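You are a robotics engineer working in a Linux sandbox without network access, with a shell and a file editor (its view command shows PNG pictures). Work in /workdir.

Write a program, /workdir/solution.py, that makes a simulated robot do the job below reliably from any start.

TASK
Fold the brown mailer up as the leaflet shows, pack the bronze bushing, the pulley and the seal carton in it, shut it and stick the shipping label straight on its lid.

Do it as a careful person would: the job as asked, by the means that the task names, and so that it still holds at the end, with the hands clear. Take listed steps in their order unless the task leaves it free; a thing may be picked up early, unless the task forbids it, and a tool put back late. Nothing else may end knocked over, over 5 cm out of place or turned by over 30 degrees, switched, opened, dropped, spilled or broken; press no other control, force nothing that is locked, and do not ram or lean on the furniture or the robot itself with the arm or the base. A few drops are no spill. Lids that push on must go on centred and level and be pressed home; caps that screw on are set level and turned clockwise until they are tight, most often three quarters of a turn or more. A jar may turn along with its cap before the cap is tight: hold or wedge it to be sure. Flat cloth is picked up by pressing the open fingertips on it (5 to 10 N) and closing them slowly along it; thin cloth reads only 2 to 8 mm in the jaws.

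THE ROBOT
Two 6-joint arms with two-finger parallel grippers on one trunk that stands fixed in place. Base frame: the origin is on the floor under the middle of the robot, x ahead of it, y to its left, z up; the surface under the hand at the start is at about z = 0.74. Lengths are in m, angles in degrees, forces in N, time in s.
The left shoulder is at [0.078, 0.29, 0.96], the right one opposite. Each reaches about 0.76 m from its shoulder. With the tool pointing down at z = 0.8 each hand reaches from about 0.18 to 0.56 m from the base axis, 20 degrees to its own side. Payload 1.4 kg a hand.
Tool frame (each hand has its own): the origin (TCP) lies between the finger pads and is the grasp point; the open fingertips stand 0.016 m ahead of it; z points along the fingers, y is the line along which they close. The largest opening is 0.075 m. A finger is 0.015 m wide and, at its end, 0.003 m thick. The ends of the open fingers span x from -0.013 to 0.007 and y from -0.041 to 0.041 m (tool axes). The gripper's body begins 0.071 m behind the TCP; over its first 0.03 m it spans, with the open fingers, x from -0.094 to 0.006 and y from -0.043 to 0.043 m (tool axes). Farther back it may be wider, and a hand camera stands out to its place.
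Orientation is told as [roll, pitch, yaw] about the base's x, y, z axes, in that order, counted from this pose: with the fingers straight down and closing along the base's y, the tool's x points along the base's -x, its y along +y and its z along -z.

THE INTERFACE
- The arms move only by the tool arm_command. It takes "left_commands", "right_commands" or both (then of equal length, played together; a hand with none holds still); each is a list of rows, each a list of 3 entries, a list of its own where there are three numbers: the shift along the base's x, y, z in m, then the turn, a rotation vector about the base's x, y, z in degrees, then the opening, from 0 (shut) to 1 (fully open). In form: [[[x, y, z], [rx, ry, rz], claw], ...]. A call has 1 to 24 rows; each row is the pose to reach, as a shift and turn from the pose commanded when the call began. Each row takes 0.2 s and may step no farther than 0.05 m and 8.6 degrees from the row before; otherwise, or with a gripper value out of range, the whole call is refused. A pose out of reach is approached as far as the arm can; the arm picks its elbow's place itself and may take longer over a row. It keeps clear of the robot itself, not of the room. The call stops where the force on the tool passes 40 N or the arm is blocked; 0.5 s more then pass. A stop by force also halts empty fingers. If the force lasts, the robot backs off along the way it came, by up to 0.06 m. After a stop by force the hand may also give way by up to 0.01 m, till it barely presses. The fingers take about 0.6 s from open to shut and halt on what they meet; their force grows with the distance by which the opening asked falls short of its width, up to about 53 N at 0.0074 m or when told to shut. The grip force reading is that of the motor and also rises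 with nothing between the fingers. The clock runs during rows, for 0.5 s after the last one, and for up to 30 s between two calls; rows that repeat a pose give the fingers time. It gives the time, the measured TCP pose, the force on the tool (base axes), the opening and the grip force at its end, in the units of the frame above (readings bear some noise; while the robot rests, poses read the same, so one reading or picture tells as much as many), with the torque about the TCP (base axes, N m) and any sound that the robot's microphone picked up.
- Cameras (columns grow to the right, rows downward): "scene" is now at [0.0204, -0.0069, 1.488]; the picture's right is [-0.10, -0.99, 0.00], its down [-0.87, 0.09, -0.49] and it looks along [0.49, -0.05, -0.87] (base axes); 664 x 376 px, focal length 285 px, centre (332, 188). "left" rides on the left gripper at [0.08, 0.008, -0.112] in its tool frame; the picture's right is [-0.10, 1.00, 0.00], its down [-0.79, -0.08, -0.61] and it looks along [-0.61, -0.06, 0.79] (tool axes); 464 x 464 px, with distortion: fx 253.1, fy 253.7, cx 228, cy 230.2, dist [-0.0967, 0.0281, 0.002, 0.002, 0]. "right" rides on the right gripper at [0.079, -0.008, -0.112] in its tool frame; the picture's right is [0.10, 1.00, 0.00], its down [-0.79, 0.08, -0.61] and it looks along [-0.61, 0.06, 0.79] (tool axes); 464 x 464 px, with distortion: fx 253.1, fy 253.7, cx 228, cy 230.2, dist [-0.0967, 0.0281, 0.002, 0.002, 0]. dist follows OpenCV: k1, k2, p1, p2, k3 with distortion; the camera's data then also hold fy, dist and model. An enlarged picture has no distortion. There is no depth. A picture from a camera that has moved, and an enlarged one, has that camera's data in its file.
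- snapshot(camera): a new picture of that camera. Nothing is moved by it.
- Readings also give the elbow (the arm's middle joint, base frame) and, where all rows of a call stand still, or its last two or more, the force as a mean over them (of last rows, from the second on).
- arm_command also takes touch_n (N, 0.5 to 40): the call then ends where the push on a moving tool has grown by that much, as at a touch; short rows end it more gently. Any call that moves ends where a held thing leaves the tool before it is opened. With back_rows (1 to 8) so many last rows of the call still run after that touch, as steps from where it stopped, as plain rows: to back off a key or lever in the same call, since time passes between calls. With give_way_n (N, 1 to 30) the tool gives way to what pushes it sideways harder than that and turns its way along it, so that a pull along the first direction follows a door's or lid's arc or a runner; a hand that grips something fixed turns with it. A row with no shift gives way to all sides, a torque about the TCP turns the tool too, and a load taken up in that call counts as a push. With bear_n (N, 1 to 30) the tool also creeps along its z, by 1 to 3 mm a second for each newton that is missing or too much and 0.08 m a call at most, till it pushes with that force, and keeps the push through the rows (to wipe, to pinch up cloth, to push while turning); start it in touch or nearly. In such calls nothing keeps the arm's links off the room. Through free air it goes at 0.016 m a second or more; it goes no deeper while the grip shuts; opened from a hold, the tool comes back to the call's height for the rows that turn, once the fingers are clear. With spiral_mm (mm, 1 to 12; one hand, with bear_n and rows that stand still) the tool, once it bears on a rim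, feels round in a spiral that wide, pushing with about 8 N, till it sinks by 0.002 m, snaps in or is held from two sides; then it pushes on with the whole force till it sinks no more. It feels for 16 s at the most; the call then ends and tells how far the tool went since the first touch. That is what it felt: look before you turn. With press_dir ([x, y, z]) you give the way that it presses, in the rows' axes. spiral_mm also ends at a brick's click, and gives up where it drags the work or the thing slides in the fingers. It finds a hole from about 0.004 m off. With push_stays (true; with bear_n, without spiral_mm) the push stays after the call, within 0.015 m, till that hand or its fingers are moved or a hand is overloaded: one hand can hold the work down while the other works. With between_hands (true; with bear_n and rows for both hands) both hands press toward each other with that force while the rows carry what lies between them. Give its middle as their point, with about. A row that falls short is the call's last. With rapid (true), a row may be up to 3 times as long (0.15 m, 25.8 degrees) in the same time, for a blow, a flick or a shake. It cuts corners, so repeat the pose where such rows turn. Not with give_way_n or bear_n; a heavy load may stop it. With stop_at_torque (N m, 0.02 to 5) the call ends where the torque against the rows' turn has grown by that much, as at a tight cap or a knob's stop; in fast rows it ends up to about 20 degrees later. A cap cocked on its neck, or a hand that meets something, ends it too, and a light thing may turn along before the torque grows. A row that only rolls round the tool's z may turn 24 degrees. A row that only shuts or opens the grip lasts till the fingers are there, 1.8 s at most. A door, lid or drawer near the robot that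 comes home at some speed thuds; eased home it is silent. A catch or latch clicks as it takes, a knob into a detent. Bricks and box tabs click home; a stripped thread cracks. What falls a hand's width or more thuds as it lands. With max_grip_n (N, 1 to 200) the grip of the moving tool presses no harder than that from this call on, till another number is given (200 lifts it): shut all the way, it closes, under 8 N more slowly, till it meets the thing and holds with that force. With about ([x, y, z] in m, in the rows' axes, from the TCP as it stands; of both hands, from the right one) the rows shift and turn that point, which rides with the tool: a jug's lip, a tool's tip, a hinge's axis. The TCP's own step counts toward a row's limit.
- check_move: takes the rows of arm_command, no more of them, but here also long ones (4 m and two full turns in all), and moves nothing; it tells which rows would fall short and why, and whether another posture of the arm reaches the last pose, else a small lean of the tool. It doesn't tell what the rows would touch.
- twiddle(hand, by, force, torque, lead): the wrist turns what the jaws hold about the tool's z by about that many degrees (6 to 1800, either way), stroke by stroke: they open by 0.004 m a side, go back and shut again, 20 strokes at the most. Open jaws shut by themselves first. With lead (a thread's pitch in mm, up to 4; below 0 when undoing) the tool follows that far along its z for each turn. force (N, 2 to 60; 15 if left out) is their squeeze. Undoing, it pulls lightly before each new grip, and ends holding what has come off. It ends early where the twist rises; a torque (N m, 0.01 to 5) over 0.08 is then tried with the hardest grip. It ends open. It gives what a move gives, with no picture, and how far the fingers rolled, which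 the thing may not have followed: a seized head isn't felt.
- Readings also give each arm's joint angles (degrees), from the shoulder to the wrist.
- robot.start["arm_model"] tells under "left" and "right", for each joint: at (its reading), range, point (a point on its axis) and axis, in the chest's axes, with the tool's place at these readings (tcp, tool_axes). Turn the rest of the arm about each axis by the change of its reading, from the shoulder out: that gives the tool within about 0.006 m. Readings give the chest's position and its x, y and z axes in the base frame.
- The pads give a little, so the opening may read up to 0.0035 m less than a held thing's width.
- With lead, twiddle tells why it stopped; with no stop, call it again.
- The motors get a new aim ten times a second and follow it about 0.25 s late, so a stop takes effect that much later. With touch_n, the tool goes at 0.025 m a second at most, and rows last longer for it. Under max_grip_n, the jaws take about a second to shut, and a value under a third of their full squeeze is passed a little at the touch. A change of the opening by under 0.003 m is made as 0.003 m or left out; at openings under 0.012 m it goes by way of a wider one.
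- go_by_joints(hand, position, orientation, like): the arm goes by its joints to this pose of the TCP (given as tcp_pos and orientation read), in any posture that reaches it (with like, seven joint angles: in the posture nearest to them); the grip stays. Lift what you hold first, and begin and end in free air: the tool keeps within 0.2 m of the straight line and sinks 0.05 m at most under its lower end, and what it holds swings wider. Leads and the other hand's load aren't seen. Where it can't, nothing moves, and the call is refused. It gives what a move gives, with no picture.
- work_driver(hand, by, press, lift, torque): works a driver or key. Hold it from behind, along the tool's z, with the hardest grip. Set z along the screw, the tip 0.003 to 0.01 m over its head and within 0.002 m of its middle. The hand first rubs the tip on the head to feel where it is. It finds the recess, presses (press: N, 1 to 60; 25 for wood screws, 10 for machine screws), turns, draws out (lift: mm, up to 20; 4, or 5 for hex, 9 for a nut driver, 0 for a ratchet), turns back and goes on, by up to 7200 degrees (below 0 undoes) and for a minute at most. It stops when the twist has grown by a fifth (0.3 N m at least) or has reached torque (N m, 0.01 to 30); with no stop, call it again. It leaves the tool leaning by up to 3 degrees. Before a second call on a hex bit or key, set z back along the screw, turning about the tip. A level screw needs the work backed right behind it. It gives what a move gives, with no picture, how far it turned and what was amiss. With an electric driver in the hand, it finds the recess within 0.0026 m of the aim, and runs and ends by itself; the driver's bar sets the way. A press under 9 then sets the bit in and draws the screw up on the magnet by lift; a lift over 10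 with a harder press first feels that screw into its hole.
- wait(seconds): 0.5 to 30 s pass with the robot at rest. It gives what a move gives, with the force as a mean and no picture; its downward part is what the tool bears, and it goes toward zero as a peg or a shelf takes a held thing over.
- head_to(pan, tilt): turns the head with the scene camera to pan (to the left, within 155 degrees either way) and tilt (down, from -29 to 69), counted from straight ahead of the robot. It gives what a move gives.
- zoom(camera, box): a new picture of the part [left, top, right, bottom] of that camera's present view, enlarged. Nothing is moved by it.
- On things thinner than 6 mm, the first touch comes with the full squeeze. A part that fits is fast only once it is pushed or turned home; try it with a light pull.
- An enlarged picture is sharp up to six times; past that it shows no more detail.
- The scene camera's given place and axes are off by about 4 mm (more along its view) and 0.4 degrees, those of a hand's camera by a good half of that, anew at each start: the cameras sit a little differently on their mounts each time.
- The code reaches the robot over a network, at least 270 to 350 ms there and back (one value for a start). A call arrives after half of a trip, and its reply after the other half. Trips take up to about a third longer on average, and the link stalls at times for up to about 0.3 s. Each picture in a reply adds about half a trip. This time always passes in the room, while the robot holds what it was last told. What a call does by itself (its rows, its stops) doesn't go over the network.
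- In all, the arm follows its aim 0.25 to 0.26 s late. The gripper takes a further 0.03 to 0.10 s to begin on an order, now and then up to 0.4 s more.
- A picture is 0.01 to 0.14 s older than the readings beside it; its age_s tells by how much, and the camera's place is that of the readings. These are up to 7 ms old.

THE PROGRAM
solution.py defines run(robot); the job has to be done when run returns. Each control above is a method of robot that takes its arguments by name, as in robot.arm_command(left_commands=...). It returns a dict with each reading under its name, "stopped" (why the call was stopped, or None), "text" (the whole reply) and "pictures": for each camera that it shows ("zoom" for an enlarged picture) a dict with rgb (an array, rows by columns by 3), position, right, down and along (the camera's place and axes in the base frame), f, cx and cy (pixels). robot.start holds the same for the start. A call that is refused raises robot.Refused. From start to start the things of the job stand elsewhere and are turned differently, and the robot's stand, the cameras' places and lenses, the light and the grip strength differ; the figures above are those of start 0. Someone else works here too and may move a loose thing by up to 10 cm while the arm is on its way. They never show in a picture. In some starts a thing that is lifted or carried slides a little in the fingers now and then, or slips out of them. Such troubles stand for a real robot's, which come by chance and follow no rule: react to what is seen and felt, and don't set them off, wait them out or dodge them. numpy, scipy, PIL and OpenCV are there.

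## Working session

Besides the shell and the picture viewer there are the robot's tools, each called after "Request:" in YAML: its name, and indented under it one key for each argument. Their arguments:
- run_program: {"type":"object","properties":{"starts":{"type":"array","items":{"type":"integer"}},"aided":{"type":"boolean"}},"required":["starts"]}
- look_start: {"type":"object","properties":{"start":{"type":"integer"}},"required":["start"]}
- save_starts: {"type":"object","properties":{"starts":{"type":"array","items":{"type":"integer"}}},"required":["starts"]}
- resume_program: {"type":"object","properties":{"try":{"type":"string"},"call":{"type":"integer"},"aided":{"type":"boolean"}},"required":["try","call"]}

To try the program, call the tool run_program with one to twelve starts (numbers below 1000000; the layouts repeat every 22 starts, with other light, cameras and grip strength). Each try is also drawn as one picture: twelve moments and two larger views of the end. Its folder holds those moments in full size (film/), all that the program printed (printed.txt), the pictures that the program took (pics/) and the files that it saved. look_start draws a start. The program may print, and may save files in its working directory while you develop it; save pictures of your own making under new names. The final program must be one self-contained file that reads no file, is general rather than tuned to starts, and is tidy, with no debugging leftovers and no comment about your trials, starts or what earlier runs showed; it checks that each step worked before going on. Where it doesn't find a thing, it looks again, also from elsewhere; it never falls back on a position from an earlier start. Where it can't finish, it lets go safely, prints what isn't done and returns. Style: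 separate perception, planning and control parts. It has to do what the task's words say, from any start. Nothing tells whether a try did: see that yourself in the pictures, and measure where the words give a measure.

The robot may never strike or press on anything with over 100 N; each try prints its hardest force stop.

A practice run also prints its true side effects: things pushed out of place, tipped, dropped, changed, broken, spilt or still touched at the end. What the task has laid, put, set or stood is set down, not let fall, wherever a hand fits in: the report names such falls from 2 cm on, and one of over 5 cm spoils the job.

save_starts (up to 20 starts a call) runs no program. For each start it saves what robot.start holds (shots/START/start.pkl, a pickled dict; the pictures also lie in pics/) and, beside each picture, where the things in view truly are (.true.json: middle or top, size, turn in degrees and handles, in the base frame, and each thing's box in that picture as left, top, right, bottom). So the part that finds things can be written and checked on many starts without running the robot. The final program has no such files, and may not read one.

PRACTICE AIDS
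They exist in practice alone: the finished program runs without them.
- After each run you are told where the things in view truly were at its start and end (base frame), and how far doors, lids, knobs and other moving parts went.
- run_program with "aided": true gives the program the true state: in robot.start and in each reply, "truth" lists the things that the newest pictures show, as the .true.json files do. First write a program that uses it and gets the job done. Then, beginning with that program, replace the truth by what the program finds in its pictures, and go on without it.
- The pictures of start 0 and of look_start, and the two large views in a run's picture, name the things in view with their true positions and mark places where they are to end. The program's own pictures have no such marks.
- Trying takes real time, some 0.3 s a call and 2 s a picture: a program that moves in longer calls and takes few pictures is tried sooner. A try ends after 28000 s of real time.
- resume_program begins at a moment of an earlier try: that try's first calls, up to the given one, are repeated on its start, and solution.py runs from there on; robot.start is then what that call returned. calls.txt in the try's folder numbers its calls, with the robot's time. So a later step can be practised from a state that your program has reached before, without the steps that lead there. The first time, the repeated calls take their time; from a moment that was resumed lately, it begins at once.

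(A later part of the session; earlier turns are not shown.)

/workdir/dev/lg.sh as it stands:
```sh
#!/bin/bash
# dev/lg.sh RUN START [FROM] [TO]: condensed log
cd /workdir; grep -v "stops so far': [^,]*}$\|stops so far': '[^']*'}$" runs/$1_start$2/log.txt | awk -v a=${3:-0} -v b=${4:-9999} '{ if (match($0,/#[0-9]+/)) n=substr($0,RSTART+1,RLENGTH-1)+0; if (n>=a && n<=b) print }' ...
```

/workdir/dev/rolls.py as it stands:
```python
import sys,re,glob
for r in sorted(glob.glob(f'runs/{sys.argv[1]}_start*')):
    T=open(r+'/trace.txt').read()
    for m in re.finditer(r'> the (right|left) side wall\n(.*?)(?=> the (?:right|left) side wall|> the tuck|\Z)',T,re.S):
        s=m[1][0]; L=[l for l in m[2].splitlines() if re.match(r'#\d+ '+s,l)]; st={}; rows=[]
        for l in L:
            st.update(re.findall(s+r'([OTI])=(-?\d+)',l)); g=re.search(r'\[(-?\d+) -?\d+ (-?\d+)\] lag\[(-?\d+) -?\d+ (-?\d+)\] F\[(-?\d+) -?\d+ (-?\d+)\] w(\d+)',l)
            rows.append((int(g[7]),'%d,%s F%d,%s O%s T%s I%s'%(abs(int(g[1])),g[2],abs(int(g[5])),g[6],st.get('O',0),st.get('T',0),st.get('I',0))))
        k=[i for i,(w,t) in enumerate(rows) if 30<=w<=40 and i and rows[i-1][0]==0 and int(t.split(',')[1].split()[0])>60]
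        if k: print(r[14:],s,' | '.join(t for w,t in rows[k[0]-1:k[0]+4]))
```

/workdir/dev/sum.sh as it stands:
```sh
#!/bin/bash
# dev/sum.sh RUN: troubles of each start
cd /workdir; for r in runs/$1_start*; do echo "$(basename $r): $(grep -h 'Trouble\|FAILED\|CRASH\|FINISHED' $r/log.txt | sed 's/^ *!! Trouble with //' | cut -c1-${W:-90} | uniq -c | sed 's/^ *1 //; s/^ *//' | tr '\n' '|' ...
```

Request:
run_program:
  starts: [21,213,217,206,132,113,221,222,229,231,236,240]
  aided: true

```text
start 21: the program ran to its end; ended at 2001 s after 787 calls; force stops 0; side effects: none; picture: runs/119_start21/film.png
truly, at the start (base frame, m): brown mailer middle [0.494, -0.153, 0.741], turned 26.0 degrees; bronze bushing middle [0.506, 0.258, 0.749], turned 156.0 degrees; brown mailer inside top [0.493, -0.149, 0.743], turned 26.0 degrees; pulley middle [0.532, 0.158, 0.748], turned 57.0 degrees; seal carton middle [0.312, 0.337, 0.748], turned 2.0 degrees; shipping label middle [0.389, -0.375, 0.815], turned -84.0 degrees; brown mailer left back ear middle [0.357, -0.129, 0.741], turned to 0.0 degrees (shut 90.0, open 0.0); brown mailer left outer wall middle [0.382, -0.207, 0.741], turned to -0.0 degrees (shut 90.0, open 0.0); brown mailer left wall top middle [0.35, -0.223, 0.741], turned to -0.0 degrees (shut 90.0, open 0.0); brown mailer left inner wall middle [0.32, -0.237, 0.741], turned to -0.0 degrees (shut 90.0, open 0.0); brown mailer left lid wing middle [0.328, -0.051, 0.741], turned to 0.0 degrees (shut 90.0, open 0.0); brown mailer left front ear middle [0.429, -0.275, 0.741], turned to -0.0 degrees (shut 90.0, open 0.0); brown mailer back wall middle [0.458, -0.078, 0.741], turned to -0.0 degrees (shut 90.0, open 0.0); brown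 mailer tuck flap middle [0.388, 0.065, 0.741], turned to -0.0 degrees (shut 90.0, open 0.0); brown mailer lid middle [0.422, -0.005, 0.741], turned to -0.0 degrees (shut 90.0, open 0.0); label feeder middle [0.436, -0.37, 0.777], turned -84.0 degrees
truly, at the end (base frame, m): brown mailer middle [0.396, 0.137, 0.741], turned -90.0 degrees; bronze bushing middle [0.378, 0.497, 0.749], turned -169.0 degrees; brown mailer inside top [0.4, 0.137, 0.743], turned -90.0 degrees; pulley middle [0.528, 0.396, 0.748], turned 90.0 degrees; seal carton middle [0.483, 0.497, 0.748], turned -72.0 degrees; shipping label middle [0.389, -0.375, 0.815], turned -84.0 degrees; label feeder middle [0.436, -0.37, 0.777], turned -84.0 degrees; brown mailer left inner wall middle [0.395, 0.33, 0.742], turned to -0.0 degrees (shut 90.0, open 0.0); brown mailer left wall top middle [0.395, 0.296, 0.742], turned to 0.2 degrees (shut 90.0, open 0.0); brown mailer left front ear middle [0.366, 0.224, 0.772], turned to 96.7 degrees (shut 90.0, open 0.0); brown mailer left lid wing middle [0.476, 0.242, 0.849], turned to 1.1 degrees (shut 90.0, open 0.0); brown mailer left outer wall middle [0.395, 0.262, 0.742], turned to 0.2 degrees (shut 90.0, open 0.0); brown mailer left back ear middle [0.429, 0.231, 0.774], turned to 77.9 degrees (shut 90.0, open 0.0); brown mailer front wall middle [0.344, 0.136, 0.773], turned to 89.0 degrees (shut 90.0, open 0.0); brown mailer tuck flap middle [0.497, 0.137, 0.921], turned to 28.8 degrees (shut 90.0, open 0.0); brown mailer lid middle [0.477, 0.137, 0.849], turned to -19.4 degrees (shut 90.0, open 0.0)
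truly, parts that move: brown mailer left back ear turns from 90 (shut) to 0 (open) degrees: 0 at the start, -70 to 172 on the way, 77.9 at the end; brown mailer left outer wall turns from 90 (shut) to 0 (open) degrees: -0 at the start, -0 to 2.6 on the way, 0.2 at the end; brown mailer left wall top turns from 90 (shut) to 0 (open) degrees: -0 at the start, -0 to 0.3 on the way, 0.2 at the end; brown mailer left inner wall turns from 90 (shut) to 0 (open) degrees: -0 at the start, -0.1 to -0 on the way, -0 at the end; brown mailer left lid wing turns from 90 (shut) to 0 (open) degrees: 0 at the start, 0 to 4.9 on the way, 1.1 at the end; brown mailer left front ear turns from 90 (shut) to 0 (open) degrees: -0 at the start, -78.3 to 172 on the way, 96.7 at the end; brown mailer back wall turns from 90 (shut) to 0 (open) degrees: -0 at the start, -0 to 158.6 on the way, 83.2 at the end; brown mailer tuck flap turns from 90 (shut) to 0 (open) degrees: -0 at the start, -0 to 52.3 on the way, 28.8 at the end

start 213: the program ran to its end; ended at 2088 s after 873 calls; force stops 0; side effects: none; picture: runs/119_start213/film.png
truly, at the start (base frame, m): brown mailer middle [0.461, 0.135, 0.741], turned -95.0 degrees; bronze bushing middle [0.581, 0.303, 0.749], turned 83.0 degrees; brown mailer inside top [0.465, 0.135, 0.743], turned -95.0 degrees; pulley middle [0.745, 0.274, 0.748], turned 18.0 degrees; seal carton middle [0.511, 0.436, 0.748], turned -37.0 degrees; shipping label middle [0.412, -0.253, 0.815], turned -114.0 degrees; brown mailer left front ear middle [0.39, 0.255, 0.741], turned to -0.0 degrees (shut 90.0, open 0.0); brown mailer left wall top middle [0.476, 0.294, 0.741], turned to -0.0 degrees (shut 90.0, open 0.0); brown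 mailer right front ear middle [0.369, 0.031, 0.741], turned to -0.0 degrees (shut 90.0, open 0.0); brown mailer left outer wall middle [0.473, 0.26, 0.741], turned to -0.0 degrees (shut 90.0, open 0.0); brown mailer left inner wall middle [0.479, 0.328, 0.741], turned to -0.0 degrees (shut 90.0, open 0.0); brown mailer front wall middle [0.379, 0.143, 0.741], turned to 0.0 degrees (shut 90.0, open 0.0); brown mailer right inner wall middle [0.443, -0.058, 0.741], turned to -0.0 degrees (shut 90.0, open 0.0); brown mailer right wall top middle [0.446, -0.024, 0.741], turned to -0.0 degrees (shut 90.0, open 0.0); brown mailer right outer wall middle [0.449, 0.011, 0.741], turned to -0.0 degrees (shut 90.0, open 0.0); brown mailer left back ear middle [0.553, 0.239, 0.741], turned to 0.0 degrees (shut 90.0, open 0.0)
truly, at the end (base frame, m): brown mailer middle [0.402, 0.036, 0.741], turned -89.0 degrees; bronze bushing middle [0.4, 0.087, 0.752], turned 119.0 degrees; shipping label middle [0.407, 0.011, 0.804], turned -91.0 degrees; label feeder middle [0.456, -0.273, 0.777], turned -114.0 degrees; brown mailer left wall top middle [0.401, 0.126, 0.805], turned to 80.6 degrees (shut 90.0, open 0.0); brown mailer left outer wall middle [0.401, 0.129, 0.773], turned to 89.6 degrees (shut 90.0, open 0.0); brown mailer left inner wall middle [0.401, 0.122, 0.775], turned to 98.6 degrees (shut 90.0, open 0.0)
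truly, parts that move: brown mailer left front ear turns from 90 (shut) to 0 (open) degrees: -0 at the start, -78.1 to 172 on the way, 89.5 at the end; brown mailer left wall top turns from 90 (shut) to 0 (open) degrees: -0 at the start, -0 to 98.3 on the way, 80.6 at the end; brown mailer right front ear turns from 90 (shut) to 0 (open) degrees: -0 at the start, -78.1 to 172 on the way, 89.5 at the end; brown mailer left outer wall turns from 90 (shut) to 0 (open) degrees: -0 at the start, -0.1 to 90.6 on the way, 89.6 at the end; brown mailer left inner wall turns from 90 (shut) to 0 (open) degrees: -0 at the start, -0 to 111 on the way, 98.6 at the end; brown mailer front wall turns from 90 (shut) to 0 (open) degrees: 0 at the start, 0 to 162.8 on the way, 89.3 at the end; brown mailer right inner wall turns from 90 (shut) to 0 (open) degrees: -0 at the start, -0 to 110.4 on the way, 97.1 at the end; brown mailer right wall top turns from 90 (shut) to 0 (open) degrees: -0 at the start, -0 to 83.4 on the way, 82.2 at the end

start 217: the program ran to its end; ended at 2176 s after 955 calls; force stops 1, the hardest at 40 N; side effects: none; picture: runs/119_start217/film.png
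truly, at the start (base frame, m): brown mailer middle [0.489, 0.12, 0.741], turned 126.0 degrees; bronze bushing middle [0.366, 0.439, 0.749], turned -31.0 degrees; brown mailer inside top [0.486, 0.117, 0.743], turned 126.0 degrees; pulley middle [0.501, 0.417, 0.748], turned 103.0 degrees; seal carton middle [0.691, 0.348, 0.748], turned -111.0 degrees; shipping label middle [0.601, -0.137, 0.815], turned -124.0 degrees; brown mailer tuck flap middle [0.294, -0.024, 0.741], turned to -0.0 degrees (shut 90.0, open 0.0); brown mailer lid middle [0.356, 0.022, 0.741], turned to -0.0 degrees (shut 90.0, open 0.0); brown mailer right inner wall middle [0.374, 0.276, 0.741], turned to -0.0 degrees (shut 90.0, open 0.0); brown mailer right lid wing middle [0.294, 0.107, 0.741], turned to 0.0 degrees (shut 90.0, open 0.0); brown mailer right wall top middle [0.394, 0.249, 0.741], turned to -0.0 degrees (shut 90.0, open 0.0); brown mailer left lid wing middle [0.419, -0.062, 0.741], turned to 0.0 degrees (shut 90.0, open 0.0); brown mailer right back ear middle [0.356, 0.162, 0.741], turned to 0.0 degrees (shut 90.0, open 0.0); brown mailer right outer wall middle [0.415, 0.221, 0.741], turned to -0.0 degrees (shut 90.0, open 0.0); brown mailer back wall middle [0.422, 0.071, 0.741], turned to -0.0 degrees (shut 90.0, open 0.0); brown mailer right front ear middle [0.488, 0.259, 0.741], turned to -0.0 degrees (shut 90.0, open 0.0)
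truly, at the end (base frame, m): brown mailer middle [0.405, 0.025, 0.741], turned -98.0 degrees; bronze bushing middle [0.43, 0.078, 0.752], turned -52.0 degrees; shipping label middle [0.408, 0.002, 0.804], turned -99.0 degrees
truly, parts that move: brown mailer tuck flap turns from 90 (shut) to 0 (open) degrees: -0 at the start, -0 to 135.4 on the way, 88.1 at the end; brown mailer lid turns from 90 (shut) to 0 (open) degrees: -0 at the start, -64.9 to 91.5 on the way, 91.5 at the end; brown mailer right inner wall turns from 90 (shut) to 0 (open) degrees: -0 at the start, -0 to 111.2 on the way, 97.8 at the end; brown mailer right lid wing turns from 90 (shut) to 0 (open) degrees: 0 at the start, 0 to 172 on the way, 94.4 at the end; brown mailer right wall top turns from 90 (shut) to 0 (open) degrees: -0 at the start, -0.3 to 82.3 on the way, 81.5 at the end; brown mailer left lid wing turns from 90 (shut) to 0 (open) degrees: 0 at the start, 0 to 172 on the way, 94.3 at the end; brown mailer right back ear turns from 90 (shut) to 0 (open) degrees: 0 at the start, -38.5 to 172 on the way, 89.5 at the end; brown mailer right outer wall turns from 90 (shut) to 0 (open) degrees: -0 at the start, -0.1 to 90.9 on the way, 89.6 at the end

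start 206: the program ran to its end; ended at 2213 s after 923 calls; force stops 0; side effects: none; picture: runs/119_start206/film.png
truly, at the start (base frame, m): brown mailer middle [0.4, 0.041, 0.741], turned -87.0 degrees; bronze bushing middle [0.482, 0.262, 0.749], turned 91.0 degrees; brown mailer inside top [0.404, 0.042, 0.743], turned -87.0 degrees; pulley middle [0.33, 0.369, 0.748], turned -67.0 degrees; seal carton middle [0.437, 0.341, 0.748], turned 1.0 degrees; shipping label middle [0.413, -0.282, 0.815], turned -88.0 degrees; brown mailer right front ear middle [0.325, -0.076, 0.741], turned to -0.0 degrees (shut 90.0, open 0.0); brown mailer front wall middle [0.317, 0.037, 0.741], turned to 0.0 degrees (shut 90.0, open 0.0); brown mailer left inner wall middle [0.388, 0.235, 0.741], turned to -0.0 degrees (shut 90.0, open 0.0); brown mailer left front ear middle [0.312, 0.149, 0.741], turned to -0.0 degrees (shut 90.0, open 0.0); brown mailer left wall top middle [0.39, 0.201, 0.741], turned to -0.0 degrees (shut 90.0, open 0.0); brown mailer right outer wall middle [0.407, -0.083, 0.741], turned to -0.0 degrees (shut 90.0, open 0.0); brown mailer left outer wall middle [0.393, 0.166, 0.741], turned to -0.0 degrees (shut 90.0, open 0.0); brown mailer right wall top middle [0.409, -0.118, 0.741], turned to -0.0 degrees (shut 90.0, open 0.0); brown mailer right inner wall middle [0.411, -0.152, 0.741], turned to -0.0 degrees (shut 90.0, open 0.0); brown mailer left back ear middle [0.475, 0.159, 0.741], turned to 0.0 degrees (shut 90.0, open 0.0)
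truly, at the end (base frame, m): brown mailer middle [0.409, 0.037, 0.741], turned -92.0 degrees; bronze bushing middle [0.426, 0.089, 0.752], turned 111.0 degrees; shipping label middle [0.418, 0.012, 0.805], turned -93.0 degrees; label feeder middle [0.461, -0.28, 0.777], turned -88.0 degrees; brown mailer left wall top middle [0.412, 0.127, 0.805], turned to 82.7 degrees (shut 90.0, open 0.0); brown mailer left outer wall middle [0.412, 0.13, 0.773], turned to 89.6 degrees (shut 90.0, open 0.0); brown mailer left inner wall middle [0.412, 0.123, 0.775], turned to 96.5 degrees (shut 90.0, open 0.0)
truly, parts that move: brown mailer right front ear turns from 90 (shut) to 0 (open) degrees: -0 at the start, -78.8 to 172 on the way, 89.5 at the end; brown mailer front wall turns from 90 (shut) to 0 (open) degrees: 0 at the start, 0 to 163.2 on the way, 89.3 at the end; brown mailer left inner wall turns from 90 (shut) to 0 (open) degrees: -0 at the start, -0.1 to 111 on the way, 96.5 at the end; brown mailer left front ear turns from 90 (shut) to 0 (open) degrees: -0 at the start, -78.8 to 172 on the way, 89.5 at the end; brown mailer left wall top turns from 90 (shut) to 0 (open) degrees: -0 at the start, -0.9 to 97.9 on the way, 82.7 at the end; brown mailer right outer wall turns from 90 (shut) to 0 (open) degrees: -0 at the start, -0.1 to 90.6 on the way, 89.6 at the end; brown mailer left outer wall turns from 90 (shut) to 0 (open) degrees: -0 at the start, -0.3 to 90.6 on the way, 89.6 at the end; brown mailer right wall top turns from 90 (shut) to 0 (open) degrees: -0 at the start, -0 to 97.9 on the way, 81.2 at the end

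start 132: the program ran to its end; ended at 2222 s after 950 calls; force stops 0; side effects: none; picture: runs/119_start132/film.png
truly, at the start (base frame, m): brown mailer middle [0.463, -0.066, 0.741], turned -105.0 degrees; bronze bushing middle [0.603, 0.104, 0.749], turned 174.0 degrees; brown mailer inside top [0.467, -0.067, 0.743], turned -105.0 degrees; pulley middle [0.301, 0.223, 0.748], turned 62.0 degrees; seal carton middle [0.385, 0.219, 0.748], turned -57.0 degrees; shipping label middle [0.402, -0.423, 0.815], turned -96.0 degrees; brown mailer left front ear middle [0.414, 0.064, 0.741], turned to -0.0 degrees (shut 90.0, open 0.0); brown mailer right front ear middle [0.355, -0.153, 0.741], turned to -0.0 degrees (shut 90.0, open 0.0); brown mailer front wall middle [0.383, -0.044, 0.741], turned to 0.0 degrees (shut 90.0, open 0.0); brown mailer left outer wall middle [0.496, 0.055, 0.741], turned to -0.0 degrees (shut 90.0, open 0.0); brown mailer left wall top middle [0.505, 0.088, 0.741], turned to -0.0 degrees (shut 90.0, open 0.0); brown mailer right outer wall middle [0.43, -0.187, 0.741], turned to -0.0 degrees (shut 90.0, open 0.0); brown mailer right wall top middle [0.421, -0.22, 0.741], turned to -0.0 degrees (shut 90.0, open 0.0); brown mailer right inner wall middle [0.412, -0.253, 0.741], turned to -0.0 degrees (shut 90.0, open 0.0); brown mailer left inner wall middle [0.514, 0.121, 0.741], turned to -0.0 degrees (shut 90.0, open 0.0); brown mailer right back ear middle [0.512, -0.196, 0.741], turned to 0.0 degrees (shut 90.0, open 0.0)
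truly, at the end (base frame, m): brown mailer middle [0.414, 0.026, 0.741], turned -95.0 degrees; bronze bushing middle [0.415, 0.076, 0.752], turned -124.0 degrees; shipping label middle [0.417, 0.004, 0.804], turned -96.0 degrees; label feeder middle [0.449, -0.428, 0.777], turned -96.0 degrees; brown mailer left wall top middle [0.422, 0.115, 0.805], turned to 80.5 degrees (shut 90.0, open 0.0)
truly, parts that move: brown mailer left front ear turns from 90 (shut) to 0 (open) degrees: -0 at the start, -78.8 to 172 on the way, 89.5 at the end; brown mailer right front ear turns from 90 (shut) to 0 (open) degrees: -0 at the start, -78.8 to 172 on the way, 89.5 at the end; brown mailer front wall turns from 90 (shut) to 0 (open) degrees: 0 at the start, 0 to 163.1 on the way, 89.3 at the end; brown mailer left outer wall turns from 90 (shut) to 0 (open) degrees: -0 at the start, -1 to 90.6 on the way, 89.6 at the end; brown mailer left wall top turns from 90 (shut) to 0 (open) degrees: -0 at the start, -4 to 98.6 on the way, 80.5 at the end; brown mailer right outer wall turns from 90 (shut) to 0 (open) degrees: -0 at the start, -0.7 to 90.6 on the way, 89.6 at the end; brown mailer right wall top turns from 90 (shut) to 0 (open) degrees: -0 at the start, -3.7 to 98.1 on the way, 80.7 at the end; brown mailer right inner wall turns from 90 (shut) to 0 (open) degrees: -0 at the start, -0.2 to 110.9 on the way, 98.6 at the end

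start 113: the program ran to its end; ended at 2334 s after 977 calls; force stops 0; side effects: none; picture: runs/119_start113/film.png
truly, at the start (base frame, m): brown mailer middle [0.338, -0.001, 0.741], turned -105.0 degrees; bronze bushing middle [0.548, 0.393, 0.749], turned -131.0 degrees; brown mailer inside top [0.342, -0.002, 0.743], turned -105.0 degrees; pulley middle [0.503, 0.249, 0.748], turned -151.0 degrees; seal carton middle [0.418, 0.375, 0.748], turned 86.0 degrees; shipping label middle [0.409, -0.378, 0.815], turned -92.0 degrees; brown mailer right front ear middle [0.23, -0.088, 0.741], turned to -0.0 degrees (shut 90.0, open 0.0); brown mailer front wall middle [0.258, 0.02, 0.741], turned to 0.0 degrees (shut 90.0, open 0.0); brown mailer right outer wall middle [0.305, -0.122, 0.741], turned to -0.0 degrees (shut 90.0, open 0.0); brown mailer right wall top middle [0.296, -0.156, 0.741], turned to -0.0 degrees (shut 90.0, open 0.0); brown mailer right inner wall middle [0.287, -0.188, 0.741], turned to -0.0 degrees (shut 90.0, open 0.0); brown mailer right back ear middle [0.387, -0.131, 0.741], turned to 0.0 degrees (shut 90.0, open 0.0); brown mailer back wall middle [0.418, -0.023, 0.741], turned to -0.0 degrees (shut 90.0, open 0.0); brown mailer left front ear middle [0.289, 0.129, 0.741], turned to -0.0 degrees (shut 90.0, open 0.0); brown mailer left outer wall middle [0.371, 0.119, 0.741], turned to -0.0 degrees (shut 90.0, open 0.0); brown mailer right lid wing middle [0.469, -0.146, 0.741], turned to 0.0 degrees (shut 90.0, open 0.0)
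truly, at the end (base frame, m): brown mailer middle [0.4, 0.035, 0.741], turned -91.0 degrees; bronze bushing middle [0.399, 0.09, 0.752], turned -115.0 degrees; shipping label middle [0.403, 0.01, 0.804], turned -93.0 degrees; label feeder middle [0.457, -0.38, 0.777], turned -92.0 degrees; brown mailer left wall top middle [0.402, 0.125, 0.805], turned to 81.4 degrees (shut 90.0, open 0.0); brown mailer left front ear middle [0.373, 0.126, 0.772], turned to 89.5 degrees (shut 90.0, open 0.0); brown mailer left outer wall middle [0.402, 0.129, 0.773], turned to 89.6 degrees (shut 90.0, open 0.0); brown mailer left inner wall middle [0.402, 0.122, 0.775], turned to 97.9 degrees (shut 90.0, open 0.0)
truly, parts that move: brown mailer right front ear turns from 90 (shut) to 0 (open) degrees: -0 at the start, -76.9 to 172 on the way, 89.5 at the end; brown mailer front wall turns from 90 (shut) to 0 (open) degrees: 0 at the start, 0 to 162.4 on the way, 89.2 at the end; brown mailer right outer wall turns from 90 (shut) to 0 (open) degrees: -0 at the start, -0.2 to 90.9 on the way, 89.6 at the end; brown mailer right wall top turns from 90 (shut) to 0 (open) degrees: -0 at the start, -0.6 to 85 on the way, 80.8 at the end; brown mailer right inner wall turns from 90 (shut) to 0 (open) degrees: -0 at the start, -0 to 110.5 on the way, 98.4 at the end; brown mailer right back ear turns from 90 (shut) to 0 (open) degrees: 0 at the start, -43.6 to 168.6 on the way, 89.5 at the end; brown mailer back wall turns from 90 (shut) to 0 (open) degrees: -0 at the start, -0 to 158.9 on the way, 91.2 at the end; brown mailer left front ear turns from 90 (shut) to 0 (open) degrees: -0 at the start, -76.9 to 172 on the way, 89.5 at the end

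start 221: the program ran to its end; ended at 2221 s after 945 calls; force stops 0; side effects: none; picture: runs/119_start221/film.png
truly, at the start (base frame, m): brown mailer middle [0.532, 0.1, 0.741], turned 131.0 degrees; bronze bushing middle [0.402, 0.443, 0.749], turned -126.0 degrees; brown mailer inside top [0.529, 0.097, 0.743], turned 131.0 degrees; pulley middle [0.413, 0.338, 0.748], turned 26.0 degrees; seal carton middle [0.616, 0.275, 0.748], turned -121.0 degrees; shipping label middle [0.575, -0.277, 0.815], turned -113.0 degrees; brown mailer right lid wing middle [0.339, 0.07, 0.741], turned to 0.0 degrees (shut 90.0, open 0.0); brown mailer tuck flap middle [0.351, -0.06, 0.741], turned to -0.0 degrees (shut 90.0, open 0.0); brown mailer lid middle [0.409, -0.009, 0.741], turned to -0.0 degrees (shut 90.0, open 0.0); brown mailer right back ear middle [0.396, 0.13, 0.741], turned to 0.0 degrees (shut 90.0, open 0.0); brown mailer back wall middle [0.47, 0.045, 0.741], turned to -0.0 degrees (shut 90.0, open 0.0); brown mailer left lid wing middle [0.479, -0.087, 0.741], turned to 0.0 degrees (shut 90.0, open 0.0); brown mailer right outer wall middle [0.449, 0.194, 0.741], turned to -0.0 degrees (shut 90.0, open 0.0); brown mailer right wall top middle [0.426, 0.22, 0.741], turned to -0.0 degrees (shut 90.0, open 0.0); brown mailer left back ear middle [0.545, -0.038, 0.741], turned to 0.0 degrees (shut 90.0, open 0.0); brown mailer right inner wall middle [0.404, 0.245, 0.741], turned to -0.0 degrees (shut 90.0, open 0.0)
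truly, at the end (base frame, m): brown mailer middle [0.407, 0.03, 0.741], turned -92.0 degrees; bronze bushing middle [0.405, 0.082, 0.752], turned -124.0 degrees; shipping label middle [0.41, 0.011, 0.804], turned -92.0 degrees; brown mailer left wall top middle [0.41, 0.121, 0.805], turned to 81.1 degrees (shut 90.0, open 0.0)
truly, parts that move: brown mailer right lid wing turns from 90 (shut) to 0 (open) degrees: 0 at the start, 0 to 172 on the way, 96.7 at the end; brown mailer tuck flap turns from 90 (shut) to 0 (open) degrees: -0 at the start, -0 to 138.3 on the way, 88.1 at the end; brown mailer lid turns from 90 (shut) to 0 (open) degrees: -0 at the start, -69.1 to 91.5 on the way, 91.5 at the end; brown mailer right back ear turns from 90 (shut) to 0 (open) degrees: 0 at the start, -38.6 to 172 on the way, 89.5 at the end; brown mailer back wall turns from 90 (shut) to 0 (open) degrees: -0 at the start, -0.4 to 158.4 on the way, 91.1 at the end; brown mailer left lid wing turns from 90 (shut) to 0 (open) degrees: 0 at the start, -1.5 to 172 on the way, 96.5 at the end; brown mailer right outer wall turns from 90 (shut) to 0 (open) degrees: -0 at the start, -0.1 to 90.9 on the way, 89.6 at the end; brown mailer right wall top turns from 90 (shut) to 0 (open) degrees: -0 at the start, -0 to 95.3 on the way, 82.3 at the end

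start 222: the program ran to its end; ended at 2171 s after 885 calls; force stops 0; side effects: none; picture: runs/119_start222/film.png
truly, at the start (base frame, m): brown mailer middle [0.478, 0.126, 0.741], turned -74.0 degrees; bronze bushing middle [0.454, 0.378, 0.749], turned 12.0 degrees; brown mailer inside top [0.482, 0.127, 0.743], turned -74.0 degrees; pulley middle [0.49, 0.513, 0.748], turned -51.0 degrees; seal carton middle [0.612, 0.481, 0.748], turned -83.0 degrees; shipping label middle [0.601, -0.25, 0.815], turned -85.0 degrees; brown mailer front wall middle [0.399, 0.103, 0.741], turned to 0.0 degrees (shut 90.0, open 0.0); brown mailer right front ear middle [0.431, -0.005, 0.741], turned to -0.0 degrees (shut 90.0, open 0.0); brown mailer left front ear middle [0.368, 0.211, 0.741], turned to -0.0 degrees (shut 90.0, open 0.0); brown mailer right outer wall middle [0.513, 0.006, 0.741], turned to -0.0 degrees (shut 90.0, open 0.0); brown mailer right wall top middle [0.523, -0.028, 0.741], turned to -0.0 degrees (shut 90.0, open 0.0); brown mailer right inner wall middle [0.532, -0.06, 0.741], turned to -0.0 degrees (shut 90.0, open 0.0); brown mailer left outer wall middle [0.443, 0.246, 0.741], turned to -0.0 degrees (shut 90.0, open 0.0); brown mailer left wall top middle [0.434, 0.279, 0.741], turned to -0.0 degrees (shut 90.0, open 0.0); brown mailer right back ear middle [0.588, 0.04, 0.741], turned to 0.0 degrees (shut 90.0, open 0.0); brown mailer back wall middle [0.558, 0.149, 0.741], turned to -0.0 degrees (shut 90.0, open 0.0)
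truly, at the end (base frame, m): brown mailer middle [0.43, 0.036, 0.741], turned -89.0 degrees; bronze bushing middle [0.449, 0.093, 0.752], turned 9.0 degrees; shipping label middle [0.436, 0.014, 0.804], turned -89.0 degrees; brown mailer left wall top middle [0.428, 0.126, 0.805], turned to 81.6 degrees (shut 90.0, open 0.0); brown mailer left outer wall middle [0.428, 0.13, 0.773], turned to 89.6 degrees (shut 90.0, open 0.0)
truly, parts that move: brown mailer front wall turns from 90 (shut) to 0 (open) degrees: 0 at the start, 0 to 162.4 on the way, 89.2 at the end; brown mailer right front ear turns from 90 (shut) to 0 (open) degrees: -0 at the start, -77 to 172 on the way, 89.5 at the end; brown mailer left front ear turns from 90 (shut) to 0 (open) degrees: -0 at the start, -76.3 to 172 on the way, 89.5 at the end; brown mailer right outer wall turns from 90 (shut) to 0 (open) degrees: -0 at the start, -0.1 to 90.6 on the way, 89.6 at the end; brown mailer right wall top turns from 90 (shut) to 0 (open) degrees: -0 at the start, -1.1 to 98 on the way, 80.2 at the end; brown mailer right inner wall turns from 90 (shut) to 0 (open) degrees: -0 at the start, -0.3 to 106.7 on the way, 99.1 at the end; brown mailer left outer wall turns from 90 (shut) to 0 (open) degrees: -0 at the start, -0.2 to 90.6 on the way, 89.6 at the end; brown mailer left wall top turns from 90 (shut) to 0 (open) degrees: -0 at the start, -0.1 to 98 on the way, 81.6 at the end

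start 229: the program ran to its end; ended at 2180 s after 927 calls; force stops 1, the hardest at 40 N; side effects: none; picture: runs/119_start229/film.png
truly, at the start (base frame, m): brown mailer middle [0.39, -0.023, 0.741], turned -106.0 degrees; bronze bushing middle [0.387, 0.231, 0.749], turned 57.0 degrees; brown mailer inside top [0.394, -0.024, 0.743], turned -106.0 degrees; pulley middle [0.388, 0.328, 0.748], turned -35.0 degrees; seal carton middle [0.594, 0.126, 0.748], turned -97.0 degrees; shipping label middle [0.584, -0.354, 0.815], turned -116.0 degrees; brown mailer right front ear middle [0.28, -0.108, 0.741], turned to -0.0 degrees (shut 90.0, open 0.0); brown mailer right outer wall middle [0.355, -0.143, 0.741], turned to -0.0 degrees (shut 90.0, open 0.0); brown mailer left front ear middle [0.344, 0.108, 0.741], turned to -0.0 degrees (shut 90.0, open 0.0); brown mailer front wall middle [0.311, 0.0, 0.741], turned to 0.0 degrees (shut 90.0, open 0.0); brown mailer left inner wall middle [0.445, 0.163, 0.741], turned to -0.0 degrees (shut 90.0, open 0.0); brown mailer left wall top middle [0.435, 0.13, 0.741], turned to -0.0 degrees (shut 90.0, open 0.0); brown mailer right wall top middle [0.345, -0.177, 0.741], turned to -0.0 degrees (shut 90.0, open 0.0); brown mailer left outer wall middle [0.425, 0.097, 0.741], turned to -0.0 degrees (shut 90.0, open 0.0); brown mailer right inner wall middle [0.336, -0.209, 0.741], turned to -0.0 degrees (shut 90.0, open 0.0); brown mailer right back ear middle [0.437, -0.154, 0.741], turned to 0.0 degrees (shut 90.0, open 0.0)
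truly, at the end (base frame, m): brown mailer middle [0.405, 0.034, 0.741], turned -91.0 degrees; bronze bushing middle [0.403, 0.084, 0.752], turned 94.0 degrees; shipping label middle [0.413, 0.009, 0.805], turned -91.0 degrees; brown mailer left wall top middle [0.407, 0.124, 0.805], turned to 80.7 degrees (shut 90.0, open 0.0); label feeder middle [0.628, -0.375, 0.777], turned -116.0 degrees; brown mailer left outer wall middle [0.407, 0.128, 0.773], turned to 89.6 degrees (shut 90.0, open 0.0); brown mailer left inner wall middle [0.407, 0.121, 0.775], turned to 98.5 degrees (shut 90.0, open 0.0)
truly, parts that move: brown mailer right front ear turns from 90 (shut) to 0 (open) degrees: -0 at the start, -78.8 to 172 on the way, 89.5 at the end; brown mailer right outer wall turns from 90 (shut) to 0 (open) degrees: -0 at the start, -0.1 to 90.6 on the way, 89.6 at the end; brown mailer left front ear turns from 90 (shut) to 0 (open) degrees: -0 at the start, -78.8 to 172 on the way, 89.5 at the end; brown mailer front wall turns from 90 (shut) to 0 (open) degrees: 0 at the start, 0 to 163 on the way, 89.3 at the end; brown mailer left inner wall turns from 90 (shut) to 0 (open) degrees: -0 at the start, -0.2 to 110.2 on the way, 98.5 at the end; brown mailer left wall top turns from 90 (shut) to 0 (open) degrees: -0 at the start, -0 to 98.3 on the way, 80.7 at the end; brown mailer right wall top turns from 90 (shut) to 0 (open) degrees: -0 at the start, -0.6 to 98.1 on the way, 80.3 at the end; brown mailer left outer wall turns from 90 (shut) to 0 (open) degrees: -0 at the start, -0.1 to 90.6 on the way, 89.6 at the end

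start 231: the program ran to its end; ended at 2070 s after 880 calls; force stops 0; side effects: none; picture: runs/119_start231/film.png
truly, at the start (base frame, m): brown mailer middle [0.482, 0.039, 0.741], turned 132.0 degrees; bronze bushing middle [0.516, 0.287, 0.749], turned 23.0 degrees; brown mailer inside top [0.479, 0.037, 0.743], turned 132.0 degrees; pulley middle [0.554, 0.414, 0.748], turned 35.0 degrees; seal carton middle [0.586, 0.19, 0.748], turned 10.0 degrees; shipping label middle [0.448, -0.339, 0.815], turned -124.0 degrees; label feeder middle [0.488, -0.366, 0.777], turned -124.0 degrees; brown mailer left lid wing middle [0.429, -0.148, 0.741], turned to 0.0 degrees (shut 90.0, open 0.0); brown mailer tuck flap middle [0.301, -0.121, 0.741], turned to -0.0 degrees (shut 90.0, open 0.0); brown mailer right inner wall middle [0.353, 0.184, 0.741], turned to -0.0 degrees (shut 90.0, open 0.0)
truly, at the end (base frame, m): brown mailer middle [0.411, 0.035, 0.741], turned -89.0 degrees; bronze bushing middle [0.407, 0.088, 0.752], turned 29.0 degrees; shipping label middle [0.414, 0.01, 0.804], turned -90.0 degrees; label feeder middle [0.488, -0.366, 0.777], turned -124.0 degrees; brown mailer left wall top middle [0.409, 0.125, 0.805], turned to 81.7 degrees (shut 90.0, open 0.0); brown mailer left outer wall middle [0.409, 0.128, 0.773], turned to 89.6 degrees (shut 90.0, open 0.0)
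truly, parts that move: brown mailer left lid wing turns from 90 (shut) to 0 (open) degrees: 0 at the start, 0 to 172 on the way, 96.6 at the end; brown mailer tuck flap turns from 90 (shut) to 0 (open) degrees: -0 at the start, -0 to 135.4 on the way, 88.1 at the end; brown mailer right inner wall turns from 90 (shut) to 0 (open) degrees: -0 at the start, -0 to 110.1 on the way, 98.8 at the end; brown mailer right wall top turns from 90 (shut) to 0 (open) degrees: -0 at the start, -0 to 89.2 on the way, 80.5 at the end; brown mailer right outer wall turns from 90 (shut) to 0 (open) degrees: -0 at the start, -0.1 to 90.8 on the way, 89.6 at the end; brown mailer right front ear turns from 90 (shut) to 0 (open) degrees: -0 at the start, -78.5 to 172 on the way, 89.5 at the end; brown mailer right back ear turns from 90 (shut) to 0 (open) degrees: 0 at the start, -33.5 to 171.1 on the way, 89.5 at the end; brown mailer right lid wing turns from 90 (shut) to 0 (open) degrees: 0 at the start, 0 to 172 on the way, 96.7 at the end

start 236: the program ran to its end; ended at 2263 s after 937 calls; force stops 0; side effects: none; picture: runs/119_start236/film.png
truly, at the start (base frame, m): brown mailer middle [0.431, 0.008, 0.741], turned -136.0 degrees; bronze bushing middle [0.496, 0.224, 0.749], turned -100.0 degrees; brown mailer inside top [0.434, 0.005, 0.743], turned -136.0 degrees; pulley middle [0.417, 0.299, 0.748], turned -156.0 degrees; seal carton middle [0.623, 0.241, 0.748], turned -107.0 degrees; shipping label middle [0.607, -0.302, 0.815], turned -93.0 degrees; brown mailer right wall top middle [0.317, -0.104, 0.741], turned to -0.0 degrees (shut 90.0, open 0.0); brown mailer right inner wall middle [0.293, -0.128, 0.741], turned to -0.0 degrees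 (shut 90.0, open 0.0); brown mailer right outer wall middle [0.342, -0.08, 0.741], turned to -0.0 degrees (shut 90.0, open 0.0); brown mailer right back ear middle [0.408, -0.129, 0.741], turned to 0.0 degrees (shut 90.0, open 0.0); brown mailer right front ear middle [0.294, -0.013, 0.741], turned to -0.0 degrees (shut 90.0, open 0.0); brown mailer left front ear middle [0.455, 0.145, 0.741], turned to -0.0 degrees (shut 90.0, open 0.0); brown mailer right lid wing middle [0.471, -0.183, 0.741], turned to 0.0 degrees (shut 90.0, open 0.0); brown mailer back wall middle [0.489, -0.052, 0.741], turned to -0.0 degrees (shut 90.0, open 0.0); brown mailer front wall middle [0.373, 0.067, 0.741], turned to 0.0 degrees (shut 90.0, open 0.0); brown mailer lid middle [0.546, -0.11, 0.741], turned to -0.0 degrees (shut 90.0, open 0.0)
truly, at the end (base frame, m): brown mailer middle [0.405, 0.032, 0.741], turned -88.0 degrees; bronze bushing middle [0.418, 0.084, 0.752], turned -85.0 degrees; shipping label middle [0.409, 0.008, 0.804], turned -88.0 degrees; brown mailer left wall top middle [0.401, 0.122, 0.805], turned to 81.4 degrees (shut 90.0, open 0.0); brown mailer left outer wall middle [0.401, 0.126, 0.773], turned to 89.6 degrees (shut 90.0, open 0.0)
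truly, parts that move: brown mailer right wall top turns from 90 (shut) to 0 (open) degrees: -0 at the start, -0 to 97.8 on the way, 81.6 at the end; brown mailer right inner wall turns from 90 (shut) to 0 (open) degrees: -0 at the start, -0 to 110.5 on the way, 97.7 at the end; brown mailer right outer wall turns from 90 (shut) to 0 (open) degrees: -0 at the start, -0.1 to 90.6 on the way, 89.6 at the end; brown mailer right back ear turns from 90 (shut) to 0 (open) degrees: 0 at the start, -73.8 to 168.4 on the way, 89.5 at the end; brown mailer right front ear turns from 90 (shut) to 0 (open) degrees: -0 at the start, -78.5 to 172 on the way, 89.5 at the end; brown mailer left front ear turns from 90 (shut) to 0 (open) degrees: -0 at the start, -78.5 to 172 on the way, 89.5 at the end; brown mailer right lid wing turns from 90 (shut) to 0 (open) degrees: 0 at the start, 0 to 172 on the way, 95.8 at the end; brown mailer back wall turns from 90 (shut) to 0 (open) degrees: -0 at the start, -0 to 159.8 on the way, 91.1 at the end

start 240: the program ran to its end; ended at 2132 s after 903 calls; force stops 0; side effects: none; picture: runs/119_start240/film.png
truly, at the start (base frame, m): brown mailer middle [0.454, -0.016, 0.741], turned -51.0 degrees; bronze bushing middle [0.544, 0.217, 0.749], turned 82.0 degrees; brown mailer inside top [0.457, -0.014, 0.743], turned -51.0 degrees; pulley middle [0.547, 0.333, 0.748], turned -159.0 degrees; seal carton middle [0.429, 0.252, 0.748], turned 4.0 degrees; shipping label middle [0.477, -0.384, 0.815], turned -94.0 degrees; brown mailer front wall middle [0.389, -0.068, 0.741], turned to 0.0 degrees (shut 90.0, open 0.0); brown mailer left front ear middle [0.32, 0.021, 0.741], turned to -0.0 degrees (shut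 90.0, open 0.0); brown mailer right front ear middle [0.46, -0.155, 0.741], turned to -0.0 degrees (shut 90.0, open 0.0); brown mailer left outer wall middle [0.375, 0.081, 0.741], turned to -0.0 degrees (shut 90.0, open 0.0); brown mailer right outer wall middle [0.532, -0.114, 0.741], turned to -0.0 degrees (shut 90.0, open 0.0); brown mailer left wall top middle [0.354, 0.109, 0.741], turned to -0.0 degrees (shut 90.0, open 0.0); brown mailer right wall top middle [0.554, -0.141, 0.741], turned to -0.0 degrees (shut 90.0, open 0.0); brown mailer left inner wall middle [0.332, 0.135, 0.741], turned to -0.0 degrees (shut 90.0, open 0.0); brown mailer back wall middle [0.518, 0.036, 0.741], turned to -0.0 degrees (shut 90.0, open 0.0); brown mailer right inner wall middle [0.575, -0.167, 0.741], turned to -0.0 degrees (shut 90.0, open 0.0)
truly, at the end (base frame, m): brown mailer middle [0.395, 0.033, 0.741], turned -91.0 degrees; bronze bushing middle [0.393, 0.087, 0.752], turned 119.0 degrees; shipping label middle [0.4, 0.01, 0.804], turned -92.0 degrees; label feeder middle [0.524, -0.387, 0.777], turned -94.0 degrees; brown mailer left wall top middle [0.397, 0.123, 0.805], turned to 80.7 degrees (shut 90.0, open 0.0); brown mailer left outer wall middle [0.397, 0.127, 0.773], turned to 89.6 degrees (shut 90.0, open 0.0)
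truly, parts that move: brown mailer front wall turns from 90 (shut) to 0 (open) degrees: 0 at the start, 0 to 162.9 on the way, 89.3 at the end; brown mailer left front ear turns from 90 (shut) to 0 (open) degrees: -0 at the start, -78.5 to 172 on the way, 89.5 at the end; brown mailer right front ear turns from 90 (shut) to 0 (open) degrees: -0 at the start, -78.5 to 172 on the way, 89.5 at the end; brown mailer left outer wall turns from 90 (shut) to 0 (open) degrees: -0 at the start, -0.1 to 90.6 on the way, 89.6 at the end; brown mailer right outer wall turns from 90 (shut) to 0 (open) degrees: -0 at the start, -0.1 to 90.6 on the way, 89.6 at the end; brown mailer left wall top turns from 90 (shut) to 0 (open) degrees: -0 at the start, -0.1 to 98.4 on the way, 80.7 at the end; brown mailer right wall top turns from 90 (shut) to 0 (open) degrees: -0 at the start, -0.4 to 98 on the way, 81.5 at the end; brown mailer left inner wall turns from 90 (shut) to 0 (open) degrees: -0 at the start, -0.1 to 110.5 on the way, 98.5 at the end
```

```bash
cd /workdir && rm -rf old/src_119 && cp -r src old/src_119 && bash dev/sum.sh 119 && python3 dev/rolls.py 119 && bash dev/lg.sh 119 21 | tail -50 | cut -c1-200
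```

```text
119_start113: setting the pulley aside: stopped in row 6 (left hand): the held thing left the tool; the |the left side wall: the left hand is held up|packing the pulley: stopped in row 24 (left hand): the held thing left the tool; the comma|FINISHED|
119_start132: the left front ear: the left hand is held up|FINISHED|
119_start206: FINISHED|
119_start21: FAILED the right side wall did not come right|
119_start213: packing the pulley: the pulley is not square in the grip|FINISHED|
119_start217: setting the seal carton aside: the seal carton may have been moved|the left side wall: stopped in row 4 (right hand): the force on the tool passed its limit |FINISHED|
119_start221: packing the pulley: stopped in row 6 (left hand): the held thing left the tool; the comman|FINISHED|
119_start222: FINISHED|
119_start229: dragging the blank: stopped in row 11 (left hand): the force on the tool passed its limit |FINISHED|
119_start231: FINISHED|
119_start236: setting the pulley aside: the pulley is not square in the grip|FINISHED|
119_start240: FINISHED|
113 r 88,83 F5,2 O91 T7 I23 | 102,83 F0,2 O91 T19 I31 | 102,83 F0,1 O91 T19 I31 | 101,83 F6,1 O91 T19 I31 | 98,79 F6,5 O91 T25 I35
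113 l 89,82 F4,1 O90 T9 I24 | 99,83 F0,2 O90 T24 I32 | 99,83 F1,1 O90 T24 I32 | 98,84 F2,0 O90 T24 I32 | 93,76 F1,6 O90 T40 I36
132 r 90,82 F7,1 O91 T6 I27 | 105,84 F2,2 O91 T13 I36 | 105,84 F2,2 O91 T13 I36 | 104,84 F7,1 O91 T13 I36 | 96,78 F7,4 O91 T32 I45
132 l 91,82 F3,0 O91 T6 I21 | 106,83 F2,0 O91 T18 I28 | 106,83 F2,1 O91 T18 I28 | 103,84 F4,0 O91 T21 I28 | 98,80 F4,5 O91 T37 I33
206 r 86,83 F7,2 O91 T7 I26 | 100,84 F2,3 O91 T18 I32 | 100,84 F1,2 O91 T18 I32 | 100,84 F5,-1 O91 T18 I32 | 95,79 F6,5 O91 T29 I39
206 l 88,83 F3,1 O91 T8 I30 | 99,84 F0,2 O91 T17 I41 | 99,84 F1,1 O91 T17 I41 | 99,85 F2,0 O91 T17 I41 | 94,78 F2,6 O91 T28 I49
21 r 90,81 F8,1 O91 T5 I18 | 106,82 F2,2 O91 T15 I24 | 106,82 F2,2 O91 T15 I24 | 105,83 F6,1 O91 T15 I24 | 99,80 F8,4 O91 T33 I31
213 r 88,82 F6,2 O91 T8 I30 | 101,83 F2,3 O91 T18 I37 | 101,83 F2,2 O91 T18 I37 | 101,83 F0,1 O91 T18 I37 | 96,77 F4,6 O91 T32 I43
213 l 89,82 F2,1 O91 T8 I23 | 97,83 F1,1 O91 T22 I32 | 98,83 F0,1 O91 T22 I32 | 97,84 F2,1 O91 T22 I32 | 94,79 F2,5 O91 T32 I37
217 r 89,82 F7,2 O91 T7 I22 | 102,83 F2,3 O91 T19 I29 | 102,83 F2,2 O91 T19 I29 | 102,83 F4,1 O91 T19 I29 | 96,78 F6,4 O91 T32 I34
217 l 89,82 F2,-0 O91 T7 I22 | 101,84 F1,2 O91 T19 I31 | 101,84 F2,1 O91 T19 I31 | 101,84 F3,1 O91 T19 I31 | 94,77 F2,6 O91 T38 I36
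221 r 89,82 F4,3 O91 T7 I23 | 104,83 F2,2 O91 T17 I27 | 104,83 F1,1 O91 T17 I27 | 102,86 F5,-1 O91 T15 I27 | 92,75 F5,4 O91 T48 I36
221 l 90,82 F3,1 O91 T7 I22 | 102,84 F2,2 O91 T18 I29 | 102,84 F1,2 O91 T18 I29 | 101,84 F3,1 O91 T18 I29 | 96,77 F3,5 O91 T36 I34
222 r 90,83 F7,1 O91 T6 I24 | 104,83 F1,2 O91 T18 I33 | 104,83 F0,1 O91 T18 I33 | 103,84 F6,2 O91 T16 I31 | 97,77 F6,4 O91 T40 I39
222 l 88,82 F3,1 O91 T7 I20 | 100,84 F1,2 O91 T20 I30 | 100,84 F1,2 O91 T20 I30 | 99,84 F2,1 O91 T20 I30 | 94,78 F4,6 O91 T38 I34
229 r 90,82 F5,1 O91 T5 I20 | 105,83 F2,3 O91 T13 I28 | 105,83 F1,3 O91 T13 I28 | 104,83 F7,2 O91 T13 I26 | 97,77 F7,4 O91 T36 I36
229 l 90,82 F3,2 O91 T8 I20 | 100,83 F1,2 O91 T25 I30 | 100,83 F1,2 O91 T25 I30 | 100,84 F3,1 O91 T25 I30 | 95,78 F3,6 O91 T37 I32
231 r 87,82 F7,2 O90 T7 I22 | 102,83 F1,1 O90 T17 I28 | 102,83 F1,1 O90 T17 I28 | 102,83 F5,0 O90 T17 I28 | 98,80 F7,5 O90 T24 I34
231 l 89,83 F2,1 O91 T8 I22 | 99,84 F0,1 O91 T21 I31 | 100,84 F1,1 O91 T21 I31 | 99,84 F2,3 O91 T21 I31 | 94,78 F2,5 O91 T36 I35
236 r 88,83 F7,1 O90 T6 I21 | 104,84 F2,3 O90 T16 I28 | 104,84 F1,2 O90 T16 I28 | 104,84 F6,0 O90 T16 I28 | 97,79 F5,6 O90 T39 I33
236 l 89,83 F3,1 O91 T8 I24 | 98,84 F1,0 O91 T23 I32 | 98,84 F1,1 O91 T23 I32 | 98,85 F1,1 O91 T23 I32 | 92,75 F2,5 O91 T42 I37
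240 r 88,83 F7,2 O91 T7 I25 | 100,83 F2,2 O91 T21 I32 | 100,84 F2,3 O91 T21 I32 | 100,83 F1,1 O91 T21 I32 | 96,78 F4,5 O91 T33 I37
240 l 88,82 F3,1 O91 T7 I22 | 98,85 F0,1 O91 T19 I31 | 98,85 F0,2 O91 T19 I31 | 98,85 F1,0 O91 T19 I31 | 93,77 F2,5 O91 T35 I38
  #193 look p51 3s (389,50,-59) d(1,-0,-0)  ERR tf+13
  pinch left [-40. -52.] z [0.17, 0.0, -0.98] tilt 52 cost 2.2
  #201 EXTRA {'stopped': 'stopped in row 2 (left hand): the held thing left the tool; the commanded pose is now the measured one'}
#209 look p53 2s (395,55,-58) d(1,-0,-0) fw=22 
#209 > the back wall
#242 look p58 21s (395,55,-59) d(1,-0,0) bw=94 lbe=-39 l=-14 rbe=-39 
#242 > the front wall
#274 look p63 24s (396,56,-58) d(1,-1,-0) fw=97 lfe=-44 rfe=-44 
#274 == folding the ears (719 s)
#274 > the left back ear
  #274 > shifting the mailer
  #291 look p67 28s (395,135,-90) d(2,0,0) fw=90 
  #291 > easing the back wall
  #314 look p72 23s (396,136,-90) d(1,-1,0) bw=80 
#341 look p77 33s (396,136,-90) d(1,-0,-0) lbe=97 l=-18 
#341 > the left front ear
  #341 > easing the front wall
  #364 look p81 21s (396,136,-90) d(1,0,-0) fw=81 tf=29 ERR l-6
#387 look p86 27s (396,136,-90) d(1,-0,-0) fw=89 lfe=0 
#387 > the left front ear
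  #387 > easing the front wall
  #410 look p91 21s (393,137,-88) d(1,-1,-0) fw=81 tf=23 
#433 look p96 20s (393,137,-88) d(1,-1,-0) lfe=97 
#433 > the right back ear
#459 look p101 19s (393,137,-88) d(1,-0,-0) bw=70 rbe=97 
#459 > the right front ear
#489 look p106 19s (393,137,-88) d(1,-0,-0) rfe=98 
#489 == rolling the side walls (1527 s)
#489 > the right side wall
  #489 > righting the back wall
  #509 look p111 20s (391,137,-89) d(2,-0,0) bw=90 
  #509 > righting the front wall
  #531 look p117 18s (354,122,-98) d(1,-0,-1) bw=80 fw=89 lbe=78 tf=30 
  #531 > the right inner wall
    cost left 27 best_option<best_option
    pinch left [163. -28.] z [-0.0, -0.17, -0.98] tilt 36 cost 26.9
  #545 look p119 5s (356,124,-97) d(1,-1,0) bw=77 rI=12 
  #545 > shifting the mailer
  #562 look p123 21s (397,135,-90) d(1,-0,-0)  
#613 look p128 25s (397,135,-90) d(1,-1,-0) bw=80 rbe=88 rfe=90 rI=70 rO=52 rT=40 ERR rI-15 rT+16
#613 > the right side wall
#660 look p133 31s (396,135,-90) d(2,-0,-0) bw=86 ERR rI-13 rT+15
#660 > the right side wall
#704 look p138 26s (396,136,-90) d(1,-1,0)  ERR rI-16 rT+18
#704 > the right side wall
#745 look p143 24s (396,136,-90) d(1,-0,0)  ERR rI-16 rT+17
#745 > the right side wall
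#787 look p148 24s (396,137,-90) d(1,-1,0)  ERR rI-13 rT+15
FAILED the right side wall did not come right
calls 787 real 2701 s
```

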